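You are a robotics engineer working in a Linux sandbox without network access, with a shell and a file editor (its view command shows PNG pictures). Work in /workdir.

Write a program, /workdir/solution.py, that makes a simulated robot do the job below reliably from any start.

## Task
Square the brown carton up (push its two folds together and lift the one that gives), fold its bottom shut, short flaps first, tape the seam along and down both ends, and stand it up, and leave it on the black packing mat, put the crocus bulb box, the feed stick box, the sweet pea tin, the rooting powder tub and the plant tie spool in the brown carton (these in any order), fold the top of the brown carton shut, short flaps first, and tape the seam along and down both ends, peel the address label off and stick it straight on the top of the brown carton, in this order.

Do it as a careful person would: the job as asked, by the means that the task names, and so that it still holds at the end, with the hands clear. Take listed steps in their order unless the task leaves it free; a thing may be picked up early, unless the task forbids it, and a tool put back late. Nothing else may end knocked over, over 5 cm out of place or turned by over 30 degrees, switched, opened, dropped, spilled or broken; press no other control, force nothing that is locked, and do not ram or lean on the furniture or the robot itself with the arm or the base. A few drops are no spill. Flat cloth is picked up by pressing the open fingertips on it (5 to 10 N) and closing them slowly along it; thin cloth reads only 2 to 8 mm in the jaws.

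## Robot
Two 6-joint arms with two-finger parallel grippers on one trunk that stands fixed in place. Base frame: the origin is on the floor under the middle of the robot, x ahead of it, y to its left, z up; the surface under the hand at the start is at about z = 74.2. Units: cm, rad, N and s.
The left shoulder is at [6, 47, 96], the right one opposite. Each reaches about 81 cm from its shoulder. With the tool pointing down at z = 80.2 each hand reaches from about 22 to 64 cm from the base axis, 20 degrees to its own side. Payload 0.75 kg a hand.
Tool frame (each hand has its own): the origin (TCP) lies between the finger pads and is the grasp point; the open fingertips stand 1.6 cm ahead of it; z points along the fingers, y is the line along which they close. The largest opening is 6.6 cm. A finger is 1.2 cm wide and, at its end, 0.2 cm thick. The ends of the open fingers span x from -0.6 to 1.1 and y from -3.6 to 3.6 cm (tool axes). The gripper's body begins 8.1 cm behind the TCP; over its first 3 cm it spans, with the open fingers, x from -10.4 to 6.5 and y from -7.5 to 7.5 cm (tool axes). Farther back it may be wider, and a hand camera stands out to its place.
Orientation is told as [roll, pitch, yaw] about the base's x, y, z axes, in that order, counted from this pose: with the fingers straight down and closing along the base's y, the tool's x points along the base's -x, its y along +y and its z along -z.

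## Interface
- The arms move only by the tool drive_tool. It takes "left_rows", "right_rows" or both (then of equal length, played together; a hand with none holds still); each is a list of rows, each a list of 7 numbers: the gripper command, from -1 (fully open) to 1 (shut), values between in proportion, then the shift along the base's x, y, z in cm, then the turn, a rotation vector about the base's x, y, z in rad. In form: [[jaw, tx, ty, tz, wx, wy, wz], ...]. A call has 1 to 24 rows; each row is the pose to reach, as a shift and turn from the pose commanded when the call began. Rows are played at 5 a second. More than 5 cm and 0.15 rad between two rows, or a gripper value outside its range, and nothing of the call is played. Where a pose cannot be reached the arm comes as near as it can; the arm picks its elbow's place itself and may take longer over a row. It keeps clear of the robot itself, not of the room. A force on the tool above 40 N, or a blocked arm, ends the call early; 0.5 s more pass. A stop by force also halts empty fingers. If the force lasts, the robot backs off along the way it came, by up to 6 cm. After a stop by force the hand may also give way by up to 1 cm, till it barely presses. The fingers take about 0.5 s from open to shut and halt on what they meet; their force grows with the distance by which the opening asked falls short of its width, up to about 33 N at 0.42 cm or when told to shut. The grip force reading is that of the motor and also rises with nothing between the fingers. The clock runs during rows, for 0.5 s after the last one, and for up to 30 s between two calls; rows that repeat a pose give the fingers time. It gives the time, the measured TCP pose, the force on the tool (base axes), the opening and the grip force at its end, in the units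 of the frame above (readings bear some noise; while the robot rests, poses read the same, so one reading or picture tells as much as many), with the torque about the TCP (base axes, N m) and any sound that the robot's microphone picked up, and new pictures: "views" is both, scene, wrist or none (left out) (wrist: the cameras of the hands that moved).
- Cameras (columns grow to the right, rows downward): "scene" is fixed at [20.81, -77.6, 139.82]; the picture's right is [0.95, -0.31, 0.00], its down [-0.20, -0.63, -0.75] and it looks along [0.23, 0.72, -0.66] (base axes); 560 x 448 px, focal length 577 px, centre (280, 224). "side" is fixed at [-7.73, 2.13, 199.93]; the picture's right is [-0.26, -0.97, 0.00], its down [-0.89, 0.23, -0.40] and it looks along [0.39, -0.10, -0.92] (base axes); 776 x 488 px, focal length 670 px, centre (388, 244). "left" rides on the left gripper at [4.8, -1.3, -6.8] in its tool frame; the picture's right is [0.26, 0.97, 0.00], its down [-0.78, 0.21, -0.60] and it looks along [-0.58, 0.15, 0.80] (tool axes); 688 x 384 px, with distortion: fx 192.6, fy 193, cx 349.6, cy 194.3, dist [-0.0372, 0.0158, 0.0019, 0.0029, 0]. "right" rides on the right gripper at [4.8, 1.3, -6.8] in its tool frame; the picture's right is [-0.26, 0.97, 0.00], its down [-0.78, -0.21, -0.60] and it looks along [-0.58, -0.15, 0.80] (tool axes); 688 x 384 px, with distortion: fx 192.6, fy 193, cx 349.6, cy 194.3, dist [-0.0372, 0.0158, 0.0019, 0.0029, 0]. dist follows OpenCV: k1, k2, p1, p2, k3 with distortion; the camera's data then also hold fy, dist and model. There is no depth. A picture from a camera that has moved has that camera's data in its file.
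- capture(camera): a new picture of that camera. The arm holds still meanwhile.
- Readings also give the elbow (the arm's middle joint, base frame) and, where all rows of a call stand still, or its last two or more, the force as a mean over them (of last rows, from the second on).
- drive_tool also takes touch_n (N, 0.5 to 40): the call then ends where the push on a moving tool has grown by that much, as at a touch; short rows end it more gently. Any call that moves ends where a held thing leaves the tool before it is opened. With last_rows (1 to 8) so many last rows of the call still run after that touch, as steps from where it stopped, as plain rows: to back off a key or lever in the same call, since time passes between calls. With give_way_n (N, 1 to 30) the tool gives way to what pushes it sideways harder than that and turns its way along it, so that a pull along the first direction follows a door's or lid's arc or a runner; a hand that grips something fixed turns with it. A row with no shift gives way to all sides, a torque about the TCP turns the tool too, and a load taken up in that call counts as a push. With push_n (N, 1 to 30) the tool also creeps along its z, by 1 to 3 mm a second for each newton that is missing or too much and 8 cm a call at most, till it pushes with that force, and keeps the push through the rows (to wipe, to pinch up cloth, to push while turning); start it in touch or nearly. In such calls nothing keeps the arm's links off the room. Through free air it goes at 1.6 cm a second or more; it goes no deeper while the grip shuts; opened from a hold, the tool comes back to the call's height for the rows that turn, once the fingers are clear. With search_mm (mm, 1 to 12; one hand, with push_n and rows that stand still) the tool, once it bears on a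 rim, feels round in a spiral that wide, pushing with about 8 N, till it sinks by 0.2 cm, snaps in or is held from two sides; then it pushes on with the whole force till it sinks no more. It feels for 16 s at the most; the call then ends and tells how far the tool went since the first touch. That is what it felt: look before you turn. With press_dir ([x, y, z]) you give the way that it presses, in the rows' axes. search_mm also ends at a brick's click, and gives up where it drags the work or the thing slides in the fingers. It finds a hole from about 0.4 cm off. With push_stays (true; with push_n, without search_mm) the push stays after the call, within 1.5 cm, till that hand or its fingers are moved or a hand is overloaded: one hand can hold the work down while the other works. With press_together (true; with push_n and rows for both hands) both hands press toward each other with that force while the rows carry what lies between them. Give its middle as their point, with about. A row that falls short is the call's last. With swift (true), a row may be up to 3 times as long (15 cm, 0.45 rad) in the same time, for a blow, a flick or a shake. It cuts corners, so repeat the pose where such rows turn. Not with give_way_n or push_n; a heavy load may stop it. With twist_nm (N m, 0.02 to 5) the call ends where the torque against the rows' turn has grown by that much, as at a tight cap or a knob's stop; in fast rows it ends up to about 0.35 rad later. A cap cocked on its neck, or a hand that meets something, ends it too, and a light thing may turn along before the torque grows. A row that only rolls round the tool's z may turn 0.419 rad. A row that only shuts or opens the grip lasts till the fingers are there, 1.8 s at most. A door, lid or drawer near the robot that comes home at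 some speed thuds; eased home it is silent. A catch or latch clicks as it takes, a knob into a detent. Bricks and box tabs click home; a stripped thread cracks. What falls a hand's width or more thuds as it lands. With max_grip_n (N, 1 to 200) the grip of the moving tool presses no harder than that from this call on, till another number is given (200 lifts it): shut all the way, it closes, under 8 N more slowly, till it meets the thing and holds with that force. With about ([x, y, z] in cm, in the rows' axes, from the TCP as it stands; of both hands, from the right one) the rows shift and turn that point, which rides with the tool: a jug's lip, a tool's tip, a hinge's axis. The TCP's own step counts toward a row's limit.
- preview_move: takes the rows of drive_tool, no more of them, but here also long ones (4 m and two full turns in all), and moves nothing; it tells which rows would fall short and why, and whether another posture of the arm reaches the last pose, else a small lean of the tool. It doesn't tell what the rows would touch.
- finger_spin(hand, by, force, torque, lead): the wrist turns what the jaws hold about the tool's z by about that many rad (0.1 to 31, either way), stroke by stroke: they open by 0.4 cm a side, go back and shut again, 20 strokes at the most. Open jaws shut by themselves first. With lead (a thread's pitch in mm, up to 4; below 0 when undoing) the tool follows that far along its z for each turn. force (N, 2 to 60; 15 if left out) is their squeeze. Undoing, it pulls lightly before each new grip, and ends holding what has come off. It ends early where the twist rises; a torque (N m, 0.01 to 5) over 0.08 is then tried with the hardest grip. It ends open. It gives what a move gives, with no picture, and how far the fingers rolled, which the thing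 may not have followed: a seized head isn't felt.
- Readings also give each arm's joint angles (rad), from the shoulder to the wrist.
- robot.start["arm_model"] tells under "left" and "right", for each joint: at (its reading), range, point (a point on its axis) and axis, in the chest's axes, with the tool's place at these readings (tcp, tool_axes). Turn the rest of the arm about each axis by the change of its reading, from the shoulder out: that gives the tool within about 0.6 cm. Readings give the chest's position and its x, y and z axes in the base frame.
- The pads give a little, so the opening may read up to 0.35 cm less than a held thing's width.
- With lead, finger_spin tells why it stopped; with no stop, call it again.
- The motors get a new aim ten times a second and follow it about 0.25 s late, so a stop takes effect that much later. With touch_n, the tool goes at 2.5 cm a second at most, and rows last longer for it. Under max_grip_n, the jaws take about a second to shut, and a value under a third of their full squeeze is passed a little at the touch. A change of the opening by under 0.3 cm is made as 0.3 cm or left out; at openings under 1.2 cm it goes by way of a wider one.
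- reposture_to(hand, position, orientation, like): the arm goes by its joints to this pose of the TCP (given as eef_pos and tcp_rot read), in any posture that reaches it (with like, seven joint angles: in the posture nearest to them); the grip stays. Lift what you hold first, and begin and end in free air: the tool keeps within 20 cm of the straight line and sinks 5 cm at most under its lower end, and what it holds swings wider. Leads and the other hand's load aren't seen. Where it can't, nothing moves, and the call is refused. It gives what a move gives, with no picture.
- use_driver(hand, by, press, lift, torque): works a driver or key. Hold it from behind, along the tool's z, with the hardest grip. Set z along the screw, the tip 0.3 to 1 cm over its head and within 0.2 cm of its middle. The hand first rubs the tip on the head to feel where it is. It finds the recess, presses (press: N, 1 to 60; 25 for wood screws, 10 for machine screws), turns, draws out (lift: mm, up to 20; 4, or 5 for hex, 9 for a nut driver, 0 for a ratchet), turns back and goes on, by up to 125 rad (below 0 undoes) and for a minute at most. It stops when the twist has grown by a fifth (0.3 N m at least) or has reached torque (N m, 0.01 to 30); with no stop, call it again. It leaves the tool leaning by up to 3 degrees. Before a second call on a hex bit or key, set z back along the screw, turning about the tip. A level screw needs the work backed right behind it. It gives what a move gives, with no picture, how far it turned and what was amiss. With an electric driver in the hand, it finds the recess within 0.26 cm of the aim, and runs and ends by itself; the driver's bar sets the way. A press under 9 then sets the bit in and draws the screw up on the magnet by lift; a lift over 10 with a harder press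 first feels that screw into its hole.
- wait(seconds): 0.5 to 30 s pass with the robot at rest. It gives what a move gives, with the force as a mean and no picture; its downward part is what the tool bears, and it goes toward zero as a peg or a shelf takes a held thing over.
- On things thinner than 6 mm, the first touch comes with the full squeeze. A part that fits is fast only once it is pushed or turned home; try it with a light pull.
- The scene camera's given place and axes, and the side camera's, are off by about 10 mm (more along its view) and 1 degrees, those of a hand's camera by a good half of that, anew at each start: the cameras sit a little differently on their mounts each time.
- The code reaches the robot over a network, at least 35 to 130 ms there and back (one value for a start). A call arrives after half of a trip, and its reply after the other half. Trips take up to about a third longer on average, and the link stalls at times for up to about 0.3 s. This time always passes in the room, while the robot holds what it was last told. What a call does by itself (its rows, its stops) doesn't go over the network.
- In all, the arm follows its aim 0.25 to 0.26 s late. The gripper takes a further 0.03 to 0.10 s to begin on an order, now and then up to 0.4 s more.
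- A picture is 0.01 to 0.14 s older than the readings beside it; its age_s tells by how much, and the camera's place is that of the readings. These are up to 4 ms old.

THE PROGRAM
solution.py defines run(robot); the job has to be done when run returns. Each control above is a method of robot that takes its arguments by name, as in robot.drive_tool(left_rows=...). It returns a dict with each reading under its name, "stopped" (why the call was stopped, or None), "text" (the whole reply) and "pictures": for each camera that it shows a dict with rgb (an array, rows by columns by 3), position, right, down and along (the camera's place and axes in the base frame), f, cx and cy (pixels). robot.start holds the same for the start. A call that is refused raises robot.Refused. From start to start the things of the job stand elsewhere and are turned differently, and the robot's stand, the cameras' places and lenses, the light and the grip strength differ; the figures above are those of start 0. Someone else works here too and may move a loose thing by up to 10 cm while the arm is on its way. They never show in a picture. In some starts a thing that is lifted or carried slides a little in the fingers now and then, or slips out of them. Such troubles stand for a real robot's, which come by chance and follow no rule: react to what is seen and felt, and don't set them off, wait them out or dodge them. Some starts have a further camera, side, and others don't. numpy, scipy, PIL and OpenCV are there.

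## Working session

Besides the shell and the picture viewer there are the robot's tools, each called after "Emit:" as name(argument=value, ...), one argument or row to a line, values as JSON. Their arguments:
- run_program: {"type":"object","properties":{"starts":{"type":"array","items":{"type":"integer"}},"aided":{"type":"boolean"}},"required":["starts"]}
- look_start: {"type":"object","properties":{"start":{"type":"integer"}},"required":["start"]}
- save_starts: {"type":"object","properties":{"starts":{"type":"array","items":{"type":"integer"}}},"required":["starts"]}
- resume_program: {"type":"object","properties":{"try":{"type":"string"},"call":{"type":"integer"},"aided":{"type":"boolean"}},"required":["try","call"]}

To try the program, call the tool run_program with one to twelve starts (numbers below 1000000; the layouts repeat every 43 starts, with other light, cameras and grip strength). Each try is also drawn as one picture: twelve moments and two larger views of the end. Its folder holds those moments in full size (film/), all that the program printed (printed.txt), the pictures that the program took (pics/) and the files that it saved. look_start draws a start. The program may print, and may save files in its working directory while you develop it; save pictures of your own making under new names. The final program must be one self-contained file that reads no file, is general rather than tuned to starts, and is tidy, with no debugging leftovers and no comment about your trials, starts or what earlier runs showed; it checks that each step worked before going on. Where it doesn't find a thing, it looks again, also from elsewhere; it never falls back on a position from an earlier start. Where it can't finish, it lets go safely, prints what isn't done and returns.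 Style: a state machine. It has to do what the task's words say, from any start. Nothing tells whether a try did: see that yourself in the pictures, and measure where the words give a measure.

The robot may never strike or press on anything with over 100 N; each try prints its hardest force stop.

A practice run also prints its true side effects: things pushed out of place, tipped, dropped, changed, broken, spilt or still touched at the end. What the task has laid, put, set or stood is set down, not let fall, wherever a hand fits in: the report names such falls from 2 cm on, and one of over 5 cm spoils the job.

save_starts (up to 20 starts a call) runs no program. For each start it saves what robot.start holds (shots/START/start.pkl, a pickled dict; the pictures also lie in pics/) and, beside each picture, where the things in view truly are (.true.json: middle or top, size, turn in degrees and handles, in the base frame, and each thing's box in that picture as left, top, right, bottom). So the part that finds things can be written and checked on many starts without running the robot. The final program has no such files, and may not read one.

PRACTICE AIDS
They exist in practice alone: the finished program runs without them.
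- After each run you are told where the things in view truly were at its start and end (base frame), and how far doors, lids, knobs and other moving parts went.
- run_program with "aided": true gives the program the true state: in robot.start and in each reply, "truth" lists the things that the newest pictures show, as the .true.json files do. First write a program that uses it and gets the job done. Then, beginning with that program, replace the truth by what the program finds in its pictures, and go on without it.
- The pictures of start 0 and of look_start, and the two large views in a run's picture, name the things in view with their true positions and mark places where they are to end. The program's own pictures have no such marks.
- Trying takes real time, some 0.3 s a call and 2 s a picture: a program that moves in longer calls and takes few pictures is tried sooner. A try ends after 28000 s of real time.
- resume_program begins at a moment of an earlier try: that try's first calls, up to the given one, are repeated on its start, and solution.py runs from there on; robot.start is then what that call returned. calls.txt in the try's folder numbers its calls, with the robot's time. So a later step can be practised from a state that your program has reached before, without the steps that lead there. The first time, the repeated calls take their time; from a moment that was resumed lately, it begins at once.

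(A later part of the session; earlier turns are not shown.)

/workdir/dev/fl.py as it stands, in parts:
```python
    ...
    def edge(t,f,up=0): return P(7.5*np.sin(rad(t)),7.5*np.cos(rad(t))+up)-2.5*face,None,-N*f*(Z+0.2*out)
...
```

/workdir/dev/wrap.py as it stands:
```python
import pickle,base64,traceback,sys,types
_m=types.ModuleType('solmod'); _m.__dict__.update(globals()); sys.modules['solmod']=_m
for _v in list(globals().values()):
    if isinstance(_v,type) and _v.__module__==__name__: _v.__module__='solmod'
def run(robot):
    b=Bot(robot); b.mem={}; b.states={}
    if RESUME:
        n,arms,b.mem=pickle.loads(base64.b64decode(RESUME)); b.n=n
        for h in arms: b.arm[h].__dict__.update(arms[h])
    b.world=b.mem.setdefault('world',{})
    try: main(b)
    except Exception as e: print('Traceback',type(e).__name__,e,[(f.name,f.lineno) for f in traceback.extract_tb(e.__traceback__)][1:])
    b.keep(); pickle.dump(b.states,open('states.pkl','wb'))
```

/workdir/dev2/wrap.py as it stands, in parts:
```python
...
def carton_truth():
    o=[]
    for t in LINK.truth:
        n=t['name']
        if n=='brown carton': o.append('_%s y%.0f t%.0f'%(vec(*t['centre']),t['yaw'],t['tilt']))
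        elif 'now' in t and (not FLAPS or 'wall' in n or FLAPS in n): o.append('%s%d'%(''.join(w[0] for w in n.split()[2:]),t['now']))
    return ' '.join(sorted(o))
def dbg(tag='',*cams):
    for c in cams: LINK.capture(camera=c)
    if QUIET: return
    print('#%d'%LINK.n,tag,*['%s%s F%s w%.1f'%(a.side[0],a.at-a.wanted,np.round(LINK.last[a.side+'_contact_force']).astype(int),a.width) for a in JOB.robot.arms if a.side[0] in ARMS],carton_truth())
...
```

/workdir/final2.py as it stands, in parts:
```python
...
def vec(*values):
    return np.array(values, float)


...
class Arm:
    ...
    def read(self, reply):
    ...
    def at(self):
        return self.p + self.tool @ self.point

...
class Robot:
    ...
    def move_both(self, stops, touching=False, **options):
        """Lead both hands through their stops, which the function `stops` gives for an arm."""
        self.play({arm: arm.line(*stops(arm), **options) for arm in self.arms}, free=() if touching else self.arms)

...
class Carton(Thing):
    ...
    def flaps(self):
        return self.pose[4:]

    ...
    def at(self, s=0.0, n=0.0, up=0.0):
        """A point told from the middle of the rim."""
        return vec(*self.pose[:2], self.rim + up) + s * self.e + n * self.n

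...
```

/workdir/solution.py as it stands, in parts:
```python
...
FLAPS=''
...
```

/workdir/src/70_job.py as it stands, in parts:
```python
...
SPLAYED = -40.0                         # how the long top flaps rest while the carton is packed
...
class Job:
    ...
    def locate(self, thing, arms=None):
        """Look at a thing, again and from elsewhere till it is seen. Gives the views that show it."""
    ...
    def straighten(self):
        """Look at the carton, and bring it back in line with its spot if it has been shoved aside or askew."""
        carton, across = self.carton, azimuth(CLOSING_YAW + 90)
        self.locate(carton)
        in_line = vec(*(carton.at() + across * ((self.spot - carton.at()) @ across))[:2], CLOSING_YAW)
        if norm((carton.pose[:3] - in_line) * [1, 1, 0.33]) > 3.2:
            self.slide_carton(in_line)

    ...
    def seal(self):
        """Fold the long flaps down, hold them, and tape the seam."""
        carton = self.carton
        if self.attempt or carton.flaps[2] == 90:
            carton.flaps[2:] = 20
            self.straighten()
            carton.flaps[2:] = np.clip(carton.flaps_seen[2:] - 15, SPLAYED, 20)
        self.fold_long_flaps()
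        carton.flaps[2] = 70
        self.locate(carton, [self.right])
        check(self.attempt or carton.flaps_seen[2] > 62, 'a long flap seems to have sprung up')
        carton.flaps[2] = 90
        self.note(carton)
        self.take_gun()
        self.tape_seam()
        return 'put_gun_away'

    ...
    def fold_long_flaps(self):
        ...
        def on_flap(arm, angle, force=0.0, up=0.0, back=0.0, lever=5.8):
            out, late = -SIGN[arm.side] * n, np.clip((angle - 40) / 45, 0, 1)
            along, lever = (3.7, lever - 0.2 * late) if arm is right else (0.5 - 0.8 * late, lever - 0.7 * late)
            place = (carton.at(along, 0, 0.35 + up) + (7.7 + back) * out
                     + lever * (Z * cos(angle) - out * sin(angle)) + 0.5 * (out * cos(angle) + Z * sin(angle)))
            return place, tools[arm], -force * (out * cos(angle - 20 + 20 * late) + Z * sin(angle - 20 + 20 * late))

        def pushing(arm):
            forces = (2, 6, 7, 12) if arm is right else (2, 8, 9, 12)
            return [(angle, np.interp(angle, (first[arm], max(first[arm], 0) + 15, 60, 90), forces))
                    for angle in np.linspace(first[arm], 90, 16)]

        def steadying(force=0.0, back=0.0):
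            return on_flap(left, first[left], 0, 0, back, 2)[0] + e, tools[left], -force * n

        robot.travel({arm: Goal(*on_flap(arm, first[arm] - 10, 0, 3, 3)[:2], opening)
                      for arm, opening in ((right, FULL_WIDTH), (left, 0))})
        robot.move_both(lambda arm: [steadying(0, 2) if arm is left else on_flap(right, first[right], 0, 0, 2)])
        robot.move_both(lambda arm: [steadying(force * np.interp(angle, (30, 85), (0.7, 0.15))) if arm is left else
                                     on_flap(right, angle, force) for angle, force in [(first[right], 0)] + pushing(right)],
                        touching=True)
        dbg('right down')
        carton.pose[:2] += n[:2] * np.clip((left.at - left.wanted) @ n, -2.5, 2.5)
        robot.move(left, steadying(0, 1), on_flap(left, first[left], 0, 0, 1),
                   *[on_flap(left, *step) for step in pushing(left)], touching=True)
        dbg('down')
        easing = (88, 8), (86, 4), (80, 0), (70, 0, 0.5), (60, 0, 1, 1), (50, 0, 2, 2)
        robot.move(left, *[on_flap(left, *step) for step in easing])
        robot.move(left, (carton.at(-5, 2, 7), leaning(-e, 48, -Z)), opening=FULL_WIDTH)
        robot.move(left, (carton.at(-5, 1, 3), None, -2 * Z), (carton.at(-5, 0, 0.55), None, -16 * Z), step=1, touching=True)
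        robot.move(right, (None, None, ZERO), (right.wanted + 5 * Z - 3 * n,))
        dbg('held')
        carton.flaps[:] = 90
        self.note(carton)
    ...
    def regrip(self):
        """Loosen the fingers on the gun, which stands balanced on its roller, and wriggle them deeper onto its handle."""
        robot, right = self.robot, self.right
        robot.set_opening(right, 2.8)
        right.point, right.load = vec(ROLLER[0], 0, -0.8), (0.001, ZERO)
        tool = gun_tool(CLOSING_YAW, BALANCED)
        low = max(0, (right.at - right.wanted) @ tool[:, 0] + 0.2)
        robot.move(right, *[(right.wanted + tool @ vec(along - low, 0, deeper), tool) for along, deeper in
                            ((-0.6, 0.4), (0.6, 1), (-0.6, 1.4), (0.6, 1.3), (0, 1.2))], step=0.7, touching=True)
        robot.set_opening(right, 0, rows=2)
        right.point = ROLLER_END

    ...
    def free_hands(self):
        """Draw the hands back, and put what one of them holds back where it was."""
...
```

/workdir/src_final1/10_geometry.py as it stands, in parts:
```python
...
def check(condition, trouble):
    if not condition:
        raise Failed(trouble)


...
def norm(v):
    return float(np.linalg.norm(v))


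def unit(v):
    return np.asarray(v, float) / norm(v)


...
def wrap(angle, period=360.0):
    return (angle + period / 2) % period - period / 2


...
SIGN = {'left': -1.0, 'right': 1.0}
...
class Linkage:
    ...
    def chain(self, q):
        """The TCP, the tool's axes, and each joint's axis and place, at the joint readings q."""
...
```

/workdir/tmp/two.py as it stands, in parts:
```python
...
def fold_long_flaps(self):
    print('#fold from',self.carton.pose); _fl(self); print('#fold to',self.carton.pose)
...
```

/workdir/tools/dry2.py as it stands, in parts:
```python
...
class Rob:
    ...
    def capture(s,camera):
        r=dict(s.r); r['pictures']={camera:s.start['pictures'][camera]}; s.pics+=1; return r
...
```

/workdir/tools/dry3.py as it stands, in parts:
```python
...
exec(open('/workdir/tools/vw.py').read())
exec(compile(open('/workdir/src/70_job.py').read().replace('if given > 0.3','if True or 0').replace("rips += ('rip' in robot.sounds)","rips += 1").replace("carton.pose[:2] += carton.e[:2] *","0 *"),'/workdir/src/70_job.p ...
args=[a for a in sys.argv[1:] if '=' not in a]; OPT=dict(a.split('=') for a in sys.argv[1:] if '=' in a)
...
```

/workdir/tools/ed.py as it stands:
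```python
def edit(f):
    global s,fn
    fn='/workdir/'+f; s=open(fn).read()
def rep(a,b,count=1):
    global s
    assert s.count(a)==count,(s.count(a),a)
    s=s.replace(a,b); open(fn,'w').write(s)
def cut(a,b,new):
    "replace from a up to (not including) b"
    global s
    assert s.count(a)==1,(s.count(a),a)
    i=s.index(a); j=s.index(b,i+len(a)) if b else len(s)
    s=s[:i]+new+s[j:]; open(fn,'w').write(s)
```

```bash
cd /workdir; cat src/20_arms.py
```

```text
# ---------------------------------------------------------------------------- arm control

STIFFNESS = vec(86, 265, 227, 70, 75, 15)                   # of the joints, N m / rad
FRICTION = {'left': vec(.0051, .0098, .0083, .0025, .0022, .006),       # by which they trail, rad
            'right': vec(.0062, .0062, .0098, .0025, .0022, .003)}
SAG = {'left': vec(.007, .002, .009, .001), 'right': vec(.0005, -.0005, .006, .0027)}
SOFTNESS = vec(1, 1, 1, 3.3, 3, 3)
ROW_SHIFT, ROW_TURN = 4.9, 0.147

Goal = namedtuple('Goal', 'place tool opening point', defaults=(FULL_WIDTH, TIP))


class Arm:
    """One arm: where it truly is, where it should be, and the command that brings it there.

    The arm is built a little differently from what the robot is told, sags, and trails by friction.
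    All poses here are true ones; only `aim`, the pose last commanded, is in the robot's own terms.
    """

    def __init__(self, side, reply):
        self.side = side
        self.told, self.true = Linkage(side), Linkage(side)
        self.bias = np.zeros(6)         # what is left of the trailing, learned in free air
        self.drift = np.zeros(6)        # the way each joint last went, -1 to 1
        self.point = TIP                # of the tool: places and forces are told for it
        self.empty_hand()
        self.read(reply)
        self.opening = self.width
        self.restart()

    def empty_hand(self):
        self.load, self.carried = (0.0, ZERO), np.zeros((0, 4))

    def read(self, reply):
        def reading(name):
            return np.array(reply[self.side + '_' + name], float)
        tool = Rotation.from_euler('xyz', reading('tcp_rot')).as_matrix() @ DOWN
        coarse = np.delete(reading('joint angles'), 2)
        fine = self.told.inverse(reading('eef_pos'), tool, coarse)
        self.q = fine if fine is not None and norm(fine - coarse) < 0.05 else coarse
        self.p, self.tool = self.true.forward(self.q)
        self.width = float(reading('gripper_width'))

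    def restart(self, aim=None):
        """Go on from where the arm stands, under a command that may be only roughly known."""
        self.aim, self.unsure = aim or self.told.forward(self.q), aim is None
        self.goal, self.goal_q, self.force = (self.p, self.tool), self.q.copy(), ZERO
        self.drift = np.zeros(6)

    def correct(self, change):
        """Take in a change of the joints' offsets and of the shoulder's place and axes."""
        true = self.true
        true.offset, true.shoulder = true.offset + change[:6], true.shoulder + change[6:9]
        true.axes = rotation(change[9:]) @ true.axes
        (self.p, self.tool), self.goal = true.forward(self.q), true.forward(self.goal_q)

    def learn(self):
        """Put down to the model whatever the arm, resting in free air, is off its goal."""
        error = self.q - self.goal_q
        if self.unsure:
            self.aim = self.told.forward(self.told.inverse(*self.aim, self.q) + error)
        else:
            self.bias = self.bias + error
        self.goal_q, self.unsure = self.q.copy(), False

    @property
    def bend(self):
        return np.sign(self.goal_q[4])

    @property
    def at(self):
        return self.p + self.tool @ self.point

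    @property
    def wanted(self):
        return self.goal[0] + self.goal[1] @ self.point

    def posture(self, p, tool, bend=None):
        q = self.true.posture(p, tool, bend or self.bend, spare=0.012)
        if q is None:
            raise Unreachable('the %s arm cannot reach %s' % (self.side, p.round()))
        return q

    def sag(self, q):
        p, tool, axes, places = self.true.chain(q)
        masses = np.array([places[2], places[3], places[3] + 10 * tool[:, 2],
                           places[3] + 10 * tool[:, 0], p + tool @ self.load[1]])
        levers = (np.cross(masses[:, None] - places, -Z) * axes).sum(2) / 30
        levers[0, 2:] = levers[1, 3:] = 0
        return SOFTNESS * (np.r_[SAG[self.side], self.load[0]] @ levers)

    def line(self, *stops, step=3.0, opening=None):
        """Rows (opening, TCP, axes, force) that lead the tool's point straight through the stops.

        A stop is (place, axes, force); what is None or left out stays as it was.
        """
        opening = self.opening if opening is None else opening
        old, point, rows = (self.wanted, self.goal[1], self.force), self.point, []
        for stop in stops:
            new = [was if now is None else now for was, now in zip(old, (*stop, None, None))]
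            turn = norm(rotvec_of(new[1] @ old[1].T))
            count = int(max((norm(new[0] - old[0]) + turn * norm(point)) / step, turn / 0.1,
                            norm(new[2] - old[2]) / 4) - 1e-6) + 1
            for share in np.arange(1, count + 1) / count:
                place, tool = between(old, new, share)
                rows.append((opening, place - tool @ point, tool, old[2] + (new[2] - old[2]) * share))
            old = new
        return rows

    def commands(self, rows):
        """For each row the pose to command, and the arm's state after it."""
        q, drift, bias, result = self.goal_q, self.drift, self.bias, []
        for opening, p, tool, force in rows:
            last, q = q, self.true.inverse(p, tool, q)
            if margin(q) < 0:
                raise Unreachable('the %s arm cannot reach %s' % (self.side, p.round()))
            drift = np.clip(drift + (q - last) / 0.0015, -1, 1)
            bias = bias * np.exp(-norm(q - last) / 1.2)
            press = self.true.jacobian(q, self.point)[:3].T @ force / 100 / STIFFNESS
            aim = self.told.forward(q - bias - self.sag(q) + FRICTION[self.side] * drift + press)
            result.append(dict(aim=aim, opening=opening, goal=(p, tool), goal_q=q, drift=drift, bias=bias,
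                               force=force))
        return result


class Robot:
    """The two arms, moved in true coordinates."""

    def __init__(self, link):
        self.link = link
        self.left, self.right = self.arms = [Arm(side, link.start) for side in SIGN]
        self.room = {}                  # obstacles by name
        self.rows_per_call = 24
        self.sounds = ''

    def other(self, arm):
        return self.left if arm is self.right else self.right

    def call(self, control, **arguments):
        try:
            reply = getattr(self.link, control)(**arguments)
        except self.link.Refused as refusal:
            reply = self.link.wait(seconds=0.5)
            for arm in self.arms:
                arm.read(reply)
                arm.restart()
            raise Failed('a call was refused (%s)' % refusal)
        if 'left_eef_pos' in reply:
            for arm in self.arms:
                arm.read(reply)
        self.sounds += str(reply.get('heard') or '')
        return reply

    def play(self, paths, free=()):
        """Play rows on one or both arms. `free` names those that end in free air."""
        length = max(map(len, paths.values()))
        plans = [arm.commands(rows + rows[-1:] * (length - len(rows))) for arm, rows in paths.items()]
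        steps, last = [], [arm.aim for arm in paths]
        for states in zip(*plans):
            count = 1 + int(max(max(norm(state['aim'][0] - was[0]) / ROW_SHIFT,
                                    norm(rotvec_of(state['aim'][1] @ was[1].T)) / ROW_TURN)
                                for state, was in zip(states, last)))
            steps += [[dict(state, aim=between(was, state['aim'], k / count)) for state, was in zip(states, last)]
                      for k in range(1, count + 1)]
            last = [state['aim'] for state in states]
        for first in range(0, len(steps), self.rows_per_call):
            batch = dict(zip(paths, zip(*steps[first:first + self.rows_per_call])))
            reply = self.call('drive_tool', **{arm.side + '_rows': [
                [self.jaw(state['opening']), *(state['aim'][0] - arm.aim[0]).tolist(),
                 *rotvec_of(state['aim'][1] @ arm.aim[1].T).tolist()] for state in states]
                for arm, states in batch.items()})
            for arm, states in batch.items():
                vars(arm).update(states[-1])
            if reply['stopped'] or any('out of reach' in key for key in reply):
                for arm in paths:
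                    arm.restart()
                raise Failed('an arm was stopped (%s)' % (reply['stopped'] or 'out of reach'))
        for arm in free:
            arm.learn()

    @staticmethod
    def jaw(opening):
        return float(np.clip(1 - 2 * opening / FULL_WIDTH, -1, 1))

    def move(self, arm, *stops, touching=False, **options):
        """Lead one hand through the stops; see Arm.line."""
        self.play({arm: arm.line(*stops, **options)}, free=() if touching else [arm])

    def move_both(self, stops, touching=False, **options):
        """Lead both hands through their stops, which the function `stops` gives for an arm."""
        self.play({arm: arm.line(*stops(arm), **options) for arm in self.arms}, free=() if touching else self.arms)

    def shift(self, arm, way, **options):
        self.move(arm, (arm.wanted + way, None, ZERO), **options)

    def settle(self, *arms, within=0.12, times=2):
        """Correct what the arms, in free air, are still off their goals."""
        for _ in range(times):
            off = [arm for arm in arms if norm(arm.at - arm.wanted) > within]
            if off:
                self.play({arm: [(arm.opening, *arm.goal, arm.force)] for arm in off}, free=off)

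    def feel(self, arms, way, reach):
        """Lead the hands on in small steps till each, having begun to move, is held back."""
        going = set()
        for _ in range(int(reach / 0.2)):
            before = {arm: arm.at for arm in arms}
            self.play({arm: arm.line((arm.wanted + 0.2 * way,)) for arm in arms})
            progress = {arm: (arm.at - before[arm]) @ way for arm in arms}
            arms = [arm for arm in arms
                    if progress[arm] > 0.07 or (arm.wanted - arm.at) @ way < (0.2 if arm in going else 0.6)]
            going.update(arm for arm in arms if progress[arm] > 0.12)
            if not arms:
                return
        raise Failed('a hand feels nothing where it should')

    def rise(self, arm, height):
        """Raise a hand by so much in ever smaller steps, so that no joint has to turn back, and let it rest there."""
        level = arm.at[2] + height
        for _ in range(8):
            if level - arm.at[2] > 0.06:
                self.move(arm, (arm.wanted + 0.7 * (level - arm.at[2]) * Z,), touching=True)
        arm.learn()
        arm.goal = arm.p, arm.tool

    def set_opening(self, arm, opening, rows=1):
        arm.opening = opening
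        if self.call('drive_tool', **{arm.side + '_rows': [[self.jaw(opening), 0, 0, 0, 0, 0, 0]] * rows})['stopped']:
            arm.restart()

    def wait(self, seconds):
        self.call('wait', seconds=seconds)

    def reposture(self, arm, p, tool, bend):
        """Swing the arm by its joints to a pose, with the wrist bent the given way."""
        q = arm.posture(p, tool, bend)
        aim = arm.told.forward(q - arm.sag(q))
        self.call('reposture_to', hand=arm.side, position=aim[0].tolist(), like=np.insert(q, 2, 0).tolist(),
                  orientation=Rotation.from_matrix(aim[1] @ DOWN).as_euler('xyz').tolist())
        arm.restart(aim)
        arm.bias = arm.q - q

    def planner(self, arm, opening, other_q=None, skip=()):
        other = self.other(arm)
        other_q = other.goal_q if other_q is None else other_q
        return Planner(arm.true, np.vstack([hand_balls(opening), arm.carried]),
                       [solid for name, solid in self.room.items() if name not in skip],
                       arm_balls(other.true, other_q, np.vstack([hand_balls(other.width), other.carried])))

    def clearance(self, arm, goal, skip=(), spare=0.05):
        """How far the arm would be from all obstacles at a goal; far below zero if that is out of reach."""
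        q = arm.true.posture(goal.place - goal.tool @ goal.point, goal.tool, arm.bend, spare)
        return -99.0 if q is None else self.planner(arm, goal.opening, skip=skip).clearance([q])[0, :-1].min()

    def travel(self, goals, speed=1.0):
        """Bring hands to {arm: Goal} round all obstacles, together where that is safe."""
        paths, balls = {}, []
        ends = {arm: arm.posture(place - tool @ point, tool) for arm, (place, tool, _, point) in goals.items()}
        for arm in sorted(goals, key=lambda arm: -min(5, self.planner(arm, FULL_WIDTH).clearance([ends[arm]])[0, -1])):
            opening, arm.point = goals[arm][2:]
            planner = self.planner(arm, max(arm.width, opening), ends[self.other(arm)] if paths else None)
            way = timed(arm.true, planner.route(arm.goal_q, ends[arm]), speed)
            paths[arm] = [(opening, *arm.true.forward(q), ZERO) for q in way]
            balls.append([arm_balls(arm.true, q, planner.hand) for q in way])
        together = False
        if len(balls) == 2:
            gaps = [ball_gap(*(b[min(k, len(b) - 1)] for b in balls)) for k in range(max(map(len, balls)))]
            together = min(gaps) > min(6, gaps[0] - 0.2, gaps[-1] - 0.2)
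        for part in [paths] if together else [{arm: rows} for arm, rows in paths.items()]:
            self.play(part, free=part)
```

```bash
cd /workdir; cat dev2/wrap.py | head -150
```

```text
# ======== development wrapper
import pickle,base64,traceback,sys,types,zlib,time
np.set_printoptions(suppress=True,linewidth=220,precision=1)
_m=types.ModuleType('solmod'); sys.modules['solmod']=_m
TIMES=[]
class Link:
    def __init__(s,r,n=0):
        s.r=r; s.n=n; s.start=dict(r.start); s.Refused=r.Refused; s.truth=r.start.get('truth') or []; s.clock=r.start['clock']; s.last=r.start; s.known={}
        if not SIDE and 'pictures' in s.start: s.start['pictures']={k:v for k,v in s.start['pictures'].items() if k!='side'}
    def __getattr__(s,name):
        if name.startswith('__'): raise AttributeError(name)
        def f(**kw):
            t0=time.time(); c0=s.clock
            try: rep=getattr(s.r,name)(**kw)
            finally: TIMES.append((s.n+1,name,round(c0,1),round(time.time()-t0,1)))
            s.n+=1; s.clock=rep.get('clock',s.clock)
            if 'left_eef_pos' in rep: s.last=rep
            s.truth=rep.get('truth') or s.truth
            watch(s)
            if rep.get('stopped'): print('  #%d STOP'%s.n,str(rep['stopped'])[:110])
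            for k in rep:
                if 'out of reach' in k: print('  #%d REACH'%s.n,k[:5],str(rep[k])[:150])
            if rep.get('heard'): print('  #%d heard'%s.n,str(rep['heard']).replace('rip, ','r')[:80])
            return rep
        return f
    def __reduce__(s): return (int,())
MOVERS=('centre_flat_carton','press_folds','bend_over','stand_on_top','turn_over','swing_round','slide_over')
def watch(s):
    fs=[f.name for f in traceback.extract_stack()[2:-2]]; fs=[f for f in fs if hasattr(Job,f) or f in ('travel','settle','set_opening')]; fs=[f for f in fs if f!='step']
    held=JOB.in_hand[1].name if 'JOB' in globals() and JOB.in_hand else '?'
    for t in s.truth:
        n=t['name']
        if 'centre' not in t or 'carton ' in n: continue
        p=vec(*t['centre'],t.get('yaw',0),t.get('tilt',0)); q=s.known.get(n)
        if q is None: s.known[n]=p; continue
        d=p-q; d[3]=wrap(d[3])
        if norm(d[:3])>0.9 or abs(d[3])>6 or abs(d[4])>8:
            s.known[n]=p
            inside=hasattr(JOB.carton,'rim') and n!='brown carton' and norm(p[:2]-JOB.carton.pose[:2])<9 and 'set_down' not in fs
            if held in n or inside or (n=='brown carton' and any(f in MOVERS for f in fs) and 'travel' not in fs) or ('label' in n and 'put_label_on' in fs): continue
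            print('  #%d MOVED'%s.n,n,'by',d,'in','>'.join(fs[-3:]))
def T(name):
    for t in LINK.truth:
        if t['name']==name: return t
def carton_truth():
    o=[]
    for t in LINK.truth:
        n=t['name']
        if n=='brown carton': o.append('_%s y%.0f t%.0f'%(vec(*t['centre']),t['yaw'],t['tilt']))
        elif 'now' in t and (not FLAPS or 'wall' in n or FLAPS in n): o.append('%s%d'%(''.join(w[0] for w in n.split()[2:]),t['now']))
    return ' '.join(sorted(o))
def dbg(tag='',*cams):
    for c in cams: LINK.capture(camera=c)
    if QUIET: return
    print('#%d'%LINK.n,tag,*['%s%s F%s w%.1f'%(a.side[0],a.at-a.wanted,np.round(LINK.last[a.side+'_contact_force']).astype(int),a.width) for a in JOB.robot.arms if a.side[0] in ARMS],carton_truth())
def good_dbg(tag,arm,thing,*cams):
    if QUIET>1: return
    for c in cams[:0 if QUIET else 9]: LINK.capture(camera=c)
    t=T(thing.name); c=JOB.carton; s=''
    if t:
        d=vec(*t['centre'])-arm.at; s='rel%s z%.1f yaw%.0f tilt%.0f'%(d,t['centre'][2],t['yaw'],t['tilt'])
        if hasattr(c,'rim'): k=vec(*t['centre'])-c.at(); s+=' sn%s'%vec(k@c.e,k@c.n)
    print('#%d'%LINK.n,tag,arm.side[0],arm.at-arm.wanted,'w%.2f'%arm.width,s)
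def gun_dbg(carton,cam='right'):
    if QUIET: return
    LINK.capture(camera='scene'); LINK.capture(camera=cam); R=JOB.right; e,n,c=carton.e,carton.n,carton.at(); d=R.at-c; g=T('red tape gun'); tr=''
    if g:
        v=vec(*g['handles'][0])-g['centre']; th=np.degrees(np.arctan2(-v@e,v[2]))-10.2; p=g['centre']+gun_tool(carton.pose[2],th)@vec(14.15,5.05,0)-c; w=unit(v); side=np.degrees(np.arcsin(w@n)); tr=vec(p@e,p@n-15*(w@n),p[2],th,side,g['yaw'],g['tilt'])
        open('gun.txt','a').write(repr((LINK.n,g,T('brown carton'),R.p.tolist(),R.tool.tolist(),carton.pose.tolist(),carton.rim))+'\n')
        if T('brown carton'):
            t=T('brown carton'); ee=azimuth(t['yaw']); cc=vec(*t['centre'])-7.67*np.cross(Z,ee)*(1 if carton.rim<90 else -1); ee=ee*np.sign(ee@e); k=c+tr[0]*e+tr[1]*n-cc; tr=vec(k@ee,k@np.cross(Z,ee),*tr[2:5])
    print('#%d'%LINK.n,vec(d@e,d@n,d[2]),'rel',tr,'F',np.round(np.array(LINK.last['right_contact_force'])@carton.axes).astype(int),'w%.2f'%R.width,true_carton(carton))
def true_carton(carton):
    t=T('brown carton')
    if not t: return ''
    e=azimuth(t['yaw']); c=vec(*t['centre'])-7.67*np.cross(Z,e)*(1 if carton.rim<90 else -1); d=c-carton.at()
    return 'carton off %s'%vec(d@carton.e,d@carton.n,wrap(t['yaw']-carton.pose[2],180))
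def overlay(views,shapes,name):
    ims=[]
    for v in views:
        im=v.rgb[:,:,::-1].copy(); im[~v.open]=im[~v.open]*0.7+np.array([60,0,0]); pts=[]
        for faces in shapes:
            for P in faces[0]:
                for a,b in zip(P,np.roll(P,1,0)):
                    L=a+(b-a)*np.linspace(0,1,8)[:,None]; L=L[v.homogeneous(L)[:,2]>1]
                    if len(L)>1:
                        uv=v.pixels(L); uv=uv[np.abs(uv).max(1)<3000]; pts.append(uv)
                        if len(uv)>1: cv2.polylines(im,[(uv*16).astype(np.int32)],False,(0,0,255),1,cv2.LINE_AA,4)
        c=np.median(np.vstack(pts),0) if pts else np.array([300,200]); x=int(np.clip(c[0]-190,0,im.shape[1]-380)); y=int(np.clip(c[1]-170,0,im.shape[0]-340))
        ims.append(im[y:y+340,x:x+380])
    cv2.imwrite(name,np.hstack(ims))
_track=Thing.track
def track(s,views,guess=None,spread=1.0,**k):
    g=vec(*(s.pose if guess is None else guess)); _r=s.refine; Q=[]
    def refine(*a,**kw): Q.append(_r(*a,**kw)); return Q[-1]
    s.refine=refine
    try: ok=_track(s,views,guess,spread,**k)
    finally: del s.refine
    if STATE!='survey':
        p,q=Q[-1]; print('#%d see %s'%(LINK.n,s.name),p,'q%.1f'%q,'moved %.1f'%norm((p-g)[:2]),(true_carton(s) if hasattr(s,'rim') else '')+carton_truth() if s.name=='carton' else T(s.name) and (T(s.name)['centre'],T(s.name).get('yaw'),T(s.name).get('tilt')))
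        overlay(views,s.shapes(p[None]),'fit%03d_%s.png'%(LINK.n,s.name.split()[0]))
        if DUMP:
            for v in views: v.colours=None
            pickle.dump((views,s,g,p,LINK.truth),open('fit%03d.pkl'%LINK.n,'wb'))
    return ok
Thing.track=track
_m.__dict__.update(globals())
for _v in list(globals().values()):
    if isinstance(_v,type) and _v.__module__==__name__: _v.__module__='solmod'
def key_of(rep): return tuple(np.round([rep['clock'],*rep['left_eef_pos'],*rep['right_eef_pos']],1))
def run(robot):
    global LINK,JOB,STATE
    stdout=sys.stdout; sys.stdout=open('log.txt','w',buffering=1)
    states={}; LINK=Link(robot); STATE='survey'; t0=time.time()
    if robot.start['clock']>0.5:
        key=min(RESUME,key=lambda k:sum(abs(a-b)*w for a,b,w in zip(k,key_of(robot.start),[0.1]+[1]*6)))
        assert abs(key[0]-robot.start['clock'])<15,'wrong call'
        LINK.n,STATE,JOB=pickle.loads(zlib.decompress(base64.b64decode(RESUME[key]))); JOB.robot.link=LINK; vars(JOB).setdefault('spare_strips',3); vars(JOB).setdefault('label_is_off',False); JOB.eyes.fixed=[n for n in JOB.eyes.mounts if n not in SIGN]; STATE=FIRST or STATE
    else: JOB=Job(LINK)
    try:
        while True:
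            states[LINK.n]=(STATE,key_of(dict(LINK.last,clock=LINK.clock)),base64.b64encode(zlib.compress(pickle.dumps((LINK.n,STATE,JOB)))).decode())
            if STATE=='done' or (STATE==STOP and len(states)>1) or len(states)>COUNT: break
            print('== #%d t%.0f r%.0f'%(LINK.n,LINK.clock,time.time()-t0),STATE)
            STATE=globals()[STATE](JOB) if STATE.startswith('x_') else JOB.step(STATE) if hasattr(JOB,'step') else getattr(JOB,STATE)()
    except Exception as e: print('Traceback',type(e).__name__,e,[(f.name,f.lineno) for f in traceback.extract_tb(e.__traceback__)][1:])
    print('end #%d t%.0f real %.0f'%(LINK.n,LINK.clock,time.time()-t0)); pickle.dump(states,open('states.pkl','wb')); pickle.dump((t0,time.time(),TIMES),open('times.pkl','wb'))
    sys.stdout.close(); sys.stdout=stdout
    print(time.strftime('%H:%M:%S',time.gmtime(t0)),*[l[:150] for l in open('log.txt') if not l.startswith(('#','==','  #'))],sep=' ',end='')
```

```bash
cd /workdir; cat > tmp/flap.py <<'EOF'
import inspect
def stepwise(self):
    robot, left, right, carton = self.robot, self.left, self.right, self.carton
    _move=robot.move
    def move(arm,*stops,**o):
        if arm is left and len(stops)>12:
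            for k in range(0,len(stops),2):
                _move(arm,*stops[k:k+2],**o)
                d=left.at-carton.at()
                dbg('push%d %s'%(k,vec(d@carton.e,d@carton.n,d[2])),'scene','left')
        else:
            _move(arm,*stops,**o); dbg('mv '+arm.side,'scene','left')
    robot.move=move
    try: self.fold_long_flaps()
    finally: del robot.move
def x_flap(self):
    stepwise(self)
    return 'done'
EOF
./mk -r 210_start148 seal:1 FIRST=x_flap SIDE=1 QUIET=0 FLAPS=top tmp/flap.py
```

```text
210_start148 512; 
```

Emit:
resume_program(
  try="210_start148",
  call=512,
  aided=true,
)

```text
start 148: the program ran to its end; ended at 910 s after 42 calls; force stops 0; side effects: sw carton front top is still touched; picture: runs/212_start148/film.png
truly, at the start (base frame, cm): brown carton middle [38.5, -14.5, 74.4], turned -90.0 degrees; black packing mat top [38.5, -22.0, 74.2], turned 90.0 degrees; crocus bulb box middle [38.4, 2.7, 76.1], turned -5.0 degrees; brown carton inside top [34.0, -14.5, 82.0], turned -90.0 degrees; feed stick box middle [41.9, 13.3, 75.2], turned 29.0 degrees; sweet pea tin middle [54.9, 10.0, 75.1], turned -132.0 degrees; rooting powder tub middle [58.0, -13.9, 76.0], turned 23.0 degrees; plant tie spool middle [49.9, 1.5, 76.1], turned -15.0 degrees; address label middle [61.5, -32.0, 81.5], turned -90.0 degrees; brown carton back wall middle [38.5, -29.5, 75.3], turned to 178.0 degrees (shut 90.0, open 0.0); brown carton back bottom flap middle [29.6, -29.5, 75.3], turned to 0.0 degrees (shut 90.0, open 0.0); brown carton front bottom flap middle [29.6, -14.5, 74.4], turned to 0.0 degrees (shut 90.0, open 0.0); brown carton left wall middle [38.5, -11.0, 75.0], turned to 2.0 degrees (shut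 90.0, open 0.0); brown carton left bottom flap middle [30.0, -11.0, 75.0], turned to 0.0 degrees (shut 90.0, open 0.0); brown carton right wall middle [38.5, -33.0, 74.6], turned to 2.0 degrees (shut 90.0, open 0.0); brown carton right bottom flap middle [30.0, -33.0, 74.6], turned to -0.0 degrees (shut 90.0, open 0.0)
truly, at the end (base frame, cm): brown carton middle [31.6, -20.0, 79.4], turned 132.0 degrees; crocus bulb box middle [34.3, -17.2, 76.9], turned 132.0 degrees; feed stick box middle [39.3, -11.9, 76.1], turned 130.0 degrees; sweet pea tin middle [39.1, -12.3, 78.4], turned -48.0 degrees; rooting powder tub middle [34.9, -16.5, 80.9], turned -102.0 degrees; plant tie spool middle [39.4, -12.5, 81.5], turned -178.0 degrees; address label middle [61.5, -32.0, 81.5], turned -90.0 degrees; brown carton right top flap middle [32.3, -9.0, 83.9], turned to 92.9 degrees (shut 90.0, open 0.0); brown carton front top flap middle [34.4, -17.4, 84.5], turned to 90.4 degrees (shut 90.0, open 0.0); brown carton right wall middle [29.7, -6.3, 79.4], turned to 87.4 degrees (shut 90.0, open 0.0); brown carton left top flap middle [41.9, -20.3, 83.8], turned to 94.5 degrees (shut 90.0, open 0.0); brown carton back top flap middle [42.8, -9.1, 88.3], turned to -4.2 degrees (shut 90.0, open 0.0); brown carton right bottom flap middle [32.3, -9.0, 74.7], turned to 89.7 degrees (shut 90.0, open 0.0); brown carton back wall middle [42.6, -9.3, 79.4], turned to 92.6 degrees (shut 90.0, open 0.0); brown carton back bottom flap middle [39.8, -11.8, 74.4], turned to 90.0 degrees (shut 90.0, open 0.0); brown carton left wall middle [44.5, -23.0, 79.4], turned to 87.4 degrees (shut 90.0, open 0.0)
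truly, parts that move: brown carton back wall turns from 90 (shut) to 0 (open) degrees: 178 at the start, 45 to 178 on the way, 92.6 at the end; brown carton back bottom flap turns from 90 (shut) to 0 (open) degrees: 0 at the start, -4.2 to 90.4 on the way, 90 at the end; brown carton front bottom flap turns from 90 (shut) to 0 (open) degrees: 0 at the start, 0 to 90.4 on the way, 90 at the end; brown carton left wall turns from 90 (shut) to 0 (open) degrees: 2 at the start, 2 to 135 on the way, 87.4 at the end; brown carton left bottom flap turns from 90 (shut) to 0 (open) degrees: 0 at the start, 0 to 158.2 on the way, 89.7 at the end; brown carton right wall turns from 90 (shut) to 0 (open) degrees: 2 at the start, 2 to 135 on the way, 87.4 at the end; brown carton right bottom flap turns from 90 (shut) to 0 (open) degrees: -0 at the start, -0 to 157 on the way, 89.7 at the end; brown carton right top flap turns from 90 (shut) to 0 (open) degrees: -0 at the start, -0 to 155.9 on the way, 92.9 at the end
20:08:16 end #554 t910 real 32
```

```bash
cd /workdir; cut -c1-240 runs/212_start148/log.txt; ls runs/212_start148/pics | tr '\n' ' '
```

```text
== #512 t879 r0 x_flap
  #515 MOVED brown carton by [-0.6 -0.7  0.   1.   0. ] in fold_long_flaps
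#515 right down l[-0.8 -0.4 -0.4] F[-2  4  2] w0.0 r[-0.3 -0.2 -0.4] F[ 3  1 14] w6.6 _[ 31.6 -20.   79.4] y132 t90 btf-16 bw92 ftf90 ltf94 lw87 rtf93
#518 push0 [ 0.5 12.8  3.9] l[-0.  -0.  -0.5] F[11 -8 -3] w0.0 r[-0.3 -0.2 -0.4] F[ 2  0 13] w6.6 _[ 31.6 -20.   79.4] y132 t90 btf-27 bw92 ftf90 ltf94 lw87 rtf93
#521 push2 [ 0.5 10.5  4.8] l[-0.4 -0.4 -0.2] F[ 8 -5 -4] w0.0 r[-0.3 -0.2 -0.4] F[ 2  1 14] w6.6 _[ 31.6 -20.   79.4] y132 t90 btf-19 bw92 ftf90 ltf94 lw87 rtf93
#524 push4 [0.4 8.6 5.7] l[-0.8 -0.6 -0.1] F[ 2  0 -4] w0.0 r[-0.3 -0.2 -0.4] F[ 3  1 13] w6.6 _[ 31.6 -20.   79.4] y132 t90 btf0 bw92 ftf90 ltf94 lw87 rtf93
#527 push6 [0.2 5.4 6.4] l[-2.1 -1.4  0.2] F[ 7 -3 -2] w0.0 r[-0.3 -0.2 -0.4] F[ 2  1 13] w6.6 _[ 31.6 -20.   79.4] y132 t90 btf26 ftf90 ltf94 lw87 rtf93
#530 push8 [-0.3  1.8  6.4] l[-3.8 -2.2  0.4] F[ 2 -2  1] w0.0 r[-0.3 -0.2 -0.4] F[ 2  1 14] w6.6 _[ 31.6 -20.   79.4] y132 t90 btf12 ftf90 ltf94 lw87 rtf93
#533 push10 [-0.5  0.1  5.9] l[-4.  -2.2  0.7] F[ 3 -3  7] w0.0 r[-0.3 -0.2 -0.4] F[ 2  1 13] w6.6 _[ 31.6 -20.   79.4] y132 t90 btf23 ftf90 ltf94 lw87 rtf93
#536 push12 [-0.5 -0.8  5.5] l[-3.7 -2.3  1.6] F[ 4 -5 16] w0.0 r[-0.3 -0.2 -0.4] F[ 3  0 10] w6.5 _[ 31.6 -20.   79.4] y132 t90 btf32 ftf90 ltf94 lw87 rtf93
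#539 push14 [-0.4 -0.9  5.4] l[-3.  -2.2  3. ] F[ 1 -4 26] w0.0 r[-0.3 -0.2 -0.4] F[ 1 -1 11] w6.5 _[ 31.6 -20.   79.4] y132 t90 btf34 ftf90 ltf94 lw87 rtf93
#542 push16 [-0.3 -1.   5.4] l[-2.7 -2.3  4.5] F[-7  3 35] w0.0 r[-0.3 -0.3 -0.4] F[ 1 -2 12] w6.5 _[ 31.6 -20.   79.4] y132 t90 btf36 ftf90 ltf94 lw87 rtf93
#542 down l[-2.7 -2.3  4.5] F[-7  3 35] w0.0 r[-0.3 -0.3 -0.4] F[ 1 -2 12] w6.5 _[ 31.6 -20.   79.4] y132 t90 btf36 ftf90 ltf94 lw87 rtf93
#545 mv left l[-0.2 -0.1  0.5] F[-1  1 -2] w0.0 r[-0.4 -0.3 -0.4] F[ 1 -1 14] w6.5 _[ 31.6 -20.   79.4] y132 t90 btf-5 ftf90 ltf94 lw87 rtf93
#548 mv left l[-0.3 -0.1  0.6] F[  4 -10  -2] w6.6 r[-0.4 -0.3 -0.4] F[ 1 -1 14] w6.5 _[ 31.6 -20.   79.4] y132 t90 btf-4 ftf90 ltf94 lw87 rtf92
#551 mv left l[-0.1  0.4  0.1] F[-2  4 14] w6.6 r[-0.4 -0.3 -0.4] F[ 1 -1 12] w6.5 _[ 31.6 -20.   79.4] y132 t90 btf-4 ftf90 ltf94 lw87 rtf92 rw87
#554 mv right l[-0.1  0.3  0.1] F[-1  4 14] w6.6 r[-0.   0.  -0.2] F[ 5  4 -1] w6.6 _[ 31.6 -20.   79.4] y132 t90 btf-4 bw92 ftf90 ltf94 rtf92 rw87
#554 held l[-0.1  0.3  0.1] F[-1  4 14] w6.6 r[-0.   0.  -0.2] F[ 5  4 -1] w6.6 _[ 31.6 -20.   79.4] y132 t90 btf-4 bw92 ftf90 ltf94 rtf92 rw87
end #554 t910 real 32
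562_side.json 562_side.png 567_scene.json 567_scene.png 568_left.json 568_left.png 570_scene.json 570_scene.png 571_left.json 571_left.png 573_scene.json 573_scene.png 574_left.json 574_left.png 576_scene.json 576_scene.png 577_left.json 577_left.png 579_scene.json 579_scene.png 580_left.json 580_left.png 582_scene.json 582_scene.png 583_left.json 583_left.png 585_scene.json 585_scene.png 586_left.json 586_left.png 588_scene.json 588_scene.png 589_left.json 589_left.png 591_scene.json 591_scene.png 592_left.json 592_left.png 594_scene.json 594_scene.png 595_left.json 595_left.png 597_scene.json 597_scene.png 598_left.json 598_left.png 600_scene.json 600_scene.png 601_left.json 601_left.png 603_scene.json 603_scene.png 604_left.json 604_left.png 
```

```bash
cd /workdir; cp -r src src_final2; cat > tmp/e.py <<'EOF'
exec(open('tools/ed.py').read()); edit('src/70_job.py')
rep('''            forces = (2, 6, 7, 12) if arm is right else (2, 8, 9, 12)
            return [(angle, np.interp(angle, (first[arm], max(first[arm], 0) + 15, 60, 90), forces))
                    for angle in np.linspace(first[arm], 90, 16)]
''','''            """Stages of (angle, force). A flap that gives easily gets less force, or the finger would run over its edge."""
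            forces, needed = (2, 6, 7, 12) if arm is right else (2, 8, 9, 12), 2.0
            for angles in np.linspace(first[arm], 90, 16).reshape(-1, 2):
                usual = np.interp(angles, (first[arm], max(first[arm], 0) + 15, 60, 90), forces)
                yield list(zip(angles, np.minimum(usual, np.interp(angles, (60, 90), (needed + 2.2, 12)))))
                needed = max(0.5, norm(arm.force) - 2.2 * (arm.at - arm.wanted) @ unit(arm.force))
                flap_dbg(arm, angles[-1], needed)
''')
rep('''        robot.move_both(lambda arm: [steadying(force * np.interp(angle, (30, 85), (0.7, 0.15))) if arm is left else
                                     on_flap(right, angle, force) for angle, force in [(first[right], 0)] + pushing(right)],
                        touching=True)
''','''        for stage in [[(first[right], 0)]], pushing(right):
            pass
''')
rep('''        for stage in [[(first[right], 0)]], pushing(right):
            pass
''','''        for stage in chain([[(first[right], 0)]], pushing(right)):
            robot.move_both(lambda arm: [steadying(force * np.interp(angle, (30, 85), (0.7, 0.15))) if arm is left else
                                         on_flap(right, angle, force) for angle, force in stage], touching=True)
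''')
rep('''        robot.move(left, steadying(0, 1), on_flap(left, first[left], 0, 0, 1),
                   *[on_flap(left, *step) for step in pushing(left)], touching=True)
''','''        robot.move(left, steadying(0, 1), on_flap(left, first[left], 0, 0, 1), touching=True)
        for stage in pushing(left):
            robot.move(left, *[on_flap(left, *step) for step in stage], touching=True)
''')
rep("check(self.attempt or carton.flaps_seen[2] > 62, 'a long flap seems to have sprung up')","check(carton.flaps_seen[2] > 62 - 20 * self.attempt, 'a long flap seems to have sprung up')")
rep('''        robot.move(right, *[(right.wanted + tool @ vec(along - low, 0, deeper), tool) for along, deeper in
                            ((-0.6, 0.4), (0.6, 1), (-0.6, 1.4), (0.6, 1.3), (0, 1.2))], step=0.7, touching=True)
''','''        strokes = [(-0.6, 0.4), (0.6, 1), (-0.6, 1.4), (0.6, 1.3)] + 2 * [(-0.7, 1.2), (0.6, 1.2)] + [(0, 1.2)]
        robot.move(right, *[(right.wanted + tool @ vec(along - low, 0, deeper), tool) for along, deeper in strokes],
                   step=0.7, touching=True)
''')
EOF
python3 tmp/e.py; grep -n "import" src/10_geometry.py; cat mkfinal
```

```text
6:from collections import namedtuple
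7:from contextlib import suppress
8:from itertools import product
10:import cv2
11:import numpy as np
12:from scipy.spatial.transform import Rotation
#!/usr/bin/env python3
import glob,re,os,py_compile
os.chdir('/workdir')
src=''.join(open(f).read().rstrip('\n')+'\n\n\n' for f in sorted(glob.glob('src/*.py'))).rstrip('\n')+'\n'
src=''.join(l for l in src.splitlines(True) if not re.match(r"\s*((good_|gun_)?dbg\(|print\('#)",l))
assert 'dbg' not in src
open('solution.py','w').write(src); py_compile.compile('solution.py',doraise=True)
print(len(src.splitlines()),'lines')
```

```bash
cd /workdir; sed -i 's/from itertools import product/from itertools import chain, product/' src/10_geometry.py; sed -i 's/((good_|gun_)?dbg/((good_|gun_|flap_)?dbg/' mkfinal
python3 - <<'EOF'
s=open('/workdir/dev2/wrap.py').read()
s=s.replace("def good_dbg(","""def flap_dbg(arm,angle,needed):
    c=JOB.carton; d=arm.at-c.at(); sg=-SIGN[arm.side]; h=vec(7.7-sg*d@c.n,d[2]-0.35); now=''
    if FLAPS:
        LINK.capture(camera='scene'); now=[w for w in carton_truth().split() if w[:3] in ('btf','ftf','bbf','fbf')]
    print('%s%d:F%.1f/%.1f@%.0f,L%.1f%s'%('#flap '*(angle<50 and not getattr(flap_dbg,'on',0)),angle,norm(arm.force),needed,np.degrees(np.arctan2(*h)),norm(h),now),end='\\n' if angle>89 else ' '); flap_dbg.on=angle<89
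def good_dbg(""",1)
open('/workdir/dev2/wrap.py','w').write(s)
EOF
cat > tmp/flap.py <<'EOF'
def x_flap(self):
    self.fold_long_flaps(); self.carton.flaps[2]=70; self.locate(self.carton,[self.right])
    self.free_hands()
    self.carton.flaps[2:] = 20
    self.straighten()
    self.carton.flaps[2:] = np.clip(self.carton.flaps_seen[2:] - 15, SPLAYED, 20)
    self.fold_long_flaps(); self.carton.flaps[2]=70; self.locate(self.carton,[self.right])
    return 'done'
EOF
./mk -r 210_start148 seal:1 FIRST=x_flap SIDE=1 QUIET=0 FLAPS=top tmp/flap.py
```

```text
210_start148 512; 
```

Emit:
resume_program(
  try="210_start148",
  call=512,
  aided=true,
)

```text
start 148: the program ran to its end; ended at 892 s after 15 calls; force stops 0; side effects: sw carton back top is still touched; sw carton front top is still touched; picture: runs/213_start148/film.png
truly, at the start (base frame, cm): brown carton middle [38.5, -14.5, 74.4], turned -90.0 degrees; black packing mat top [38.5, -22.0, 74.2], turned 90.0 degrees; crocus bulb box middle [38.4, 2.7, 76.1], turned -5.0 degrees; brown carton inside top [34.0, -14.5, 82.0], turned -90.0 degrees; feed stick box middle [41.9, 13.3, 75.2], turned 29.0 degrees; sweet pea tin middle [54.9, 10.0, 75.1], turned -132.0 degrees; rooting powder tub middle [58.0, -13.9, 76.0], turned 23.0 degrees; plant tie spool middle [49.9, 1.5, 76.1], turned -15.0 degrees; address label middle [61.5, -32.0, 81.5], turned -90.0 degrees; brown carton back wall middle [38.5, -29.5, 75.3], turned to 178.0 degrees (shut 90.0, open 0.0); brown carton back bottom flap middle [29.6, -29.5, 75.3], turned to 0.0 degrees (shut 90.0, open 0.0); brown carton front bottom flap middle [29.6, -14.5, 74.4], turned to 0.0 degrees (shut 90.0, open 0.0);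 brown carton left wall middle [38.5, -11.0, 75.0], turned to 2.0 degrees (shut 90.0, open 0.0); brown carton left bottom flap middle [30.0, -11.0, 75.0], turned to 0.0 degrees (shut 90.0, open 0.0); brown carton right wall middle [38.5, -33.0, 74.6], turned to 2.0 degrees (shut 90.0, open 0.0); brown carton right bottom flap middle [30.0, -33.0, 74.6], turned to -0.0 degrees (shut 90.0, open 0.0)
truly, at the end (base frame, cm): brown carton middle [31.9, -19.6, 79.4], turned 131.0 degrees; crocus bulb box middle [34.6, -16.9, 76.9], turned 132.0 degrees; feed stick box middle [39.7, -11.6, 76.1], turned 130.0 degrees; sweet pea tin middle [39.5, -11.9, 78.4], turned -48.0 degrees; rooting powder tub middle [35.2, -16.2, 80.9], turned -102.0 degrees; plant tie spool middle [39.8, -12.1, 81.5], turned -178.0 degrees; address label middle [61.5, -32.0, 81.5], turned -90.0 degrees; brown carton back top flap middle [43.6, -8.4, 88.2], turned to -13.6 degrees (shut 90.0, open 0.0); brown carton front top flap middle [34.2, -17.6, 86.8], turned to 52.7 degrees (shut 90.0, open 0.0); brown carton back wall middle [43.0, -9.0, 79.4], turned to 92.6 degrees (shut 90.0, open 0.0); brown carton left top flap middle [42.2, -19.9, 83.8], turned to 94.5 degrees (shut 90.0, open 0.0); brown carton right top flap middle [32.7, -8.7, 83.9], turned to 93.0 degrees (shut 90.0, open 0.0); brown carton left wall middle [44.8, -22.7, 79.4], turned to 87.4 degrees (shut 90.0, open 0.0); brown carton back bottom flap middle [40.1, -11.5, 74.4], turned to 90.0 degrees (shut 90.0, open 0.0); brown carton left bottom flap middle [42.2, -19.9, 74.7], turned to 89.8 degrees (shut 90.0, open 0.0); brown carton right wall middle [30.0, -5.9, 79.4], turned to 87.4 degrees (shut 90.0, open 0.0)
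truly, parts that move: brown carton back wall turns from 90 (shut) to 0 (open) degrees: 178 at the start, 92.6 to 178 on the way, 92.6 at the end; brown carton back bottom flap turns from 90 (shut) to 0 (open) degrees: 0 at the start, 0 to 90 on the way, 90 at the end; brown carton front bottom flap turns from 90 (shut) to 0 (open) degrees: 0 at the start, 0 to 0 on the way, 0 at the end; brown carton left wall turns from 90 (shut) to 0 (open) degrees: 2 at the start, 2 to 87.4 on the way, 87.4 at the end; brown carton left bottom flap turns from 90 (shut) to 0 (open) degrees: 0 at the start, 0 to 89.8 on the way, 89.8 at the end; brown carton right wall turns from 90 (shut) to 0 (open) degrees: 2 at the start, 2 to 87.4 on the way, 87.4 at the end; brown carton right bottom flap turns from 90 (shut) to 0 (open) degrees: -0 at the start, -0 to 89.8 on the way, 89.8 at the end; brown carton front top flap turns from 90 (shut) to 0 (open) degrees: -35.3 at the start, -35.3 to 52.7 on the way, 52.7 at the end
20:10:46 end #527 t892 real 11
```

```bash
cd /workdir; cut -c1-400 runs/213_start148/log.txt
```

```text
== #512 t879 r0 x_flap
#flap -31:F2.6/2.0@-33,L5.8['btf-18', 'ftf-20'] -14:F3.9/3.2@-16,L5.9['btf-17', 'ftf-6'] 3:F5.2/3.8@3,L6.3['btf-15', 'ftf10'] 20:F6.0/4.8@19,L6.4['btf-14', 'ftf25'] 38:F6.5/5.9@34,L6.3['btf-13', 'ftf38'] Traceback TypeError can't multiply sequence by non-int of type 'numpy.bool' [('x_flap', 2260), ('fold_long_flaps', 1644), ('pushing', 1636), ('flap_dbg', 2337)]
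end #527 t892 real 11
```

```bash
cd /workdir; sed -i "s/'#flap '\*(angle<50 and not getattr(flap_dbg,'on',0))/'#flap '*int(not getattr(flap_dbg,'on',0))/" dev2/wrap.py; ./mk -r 210_start148 seal:1 FIRST=x_flap SIDE=1 QUIET=0 FLAPS=top tmp/flap.py
```

```text
210_start148 512; 
```

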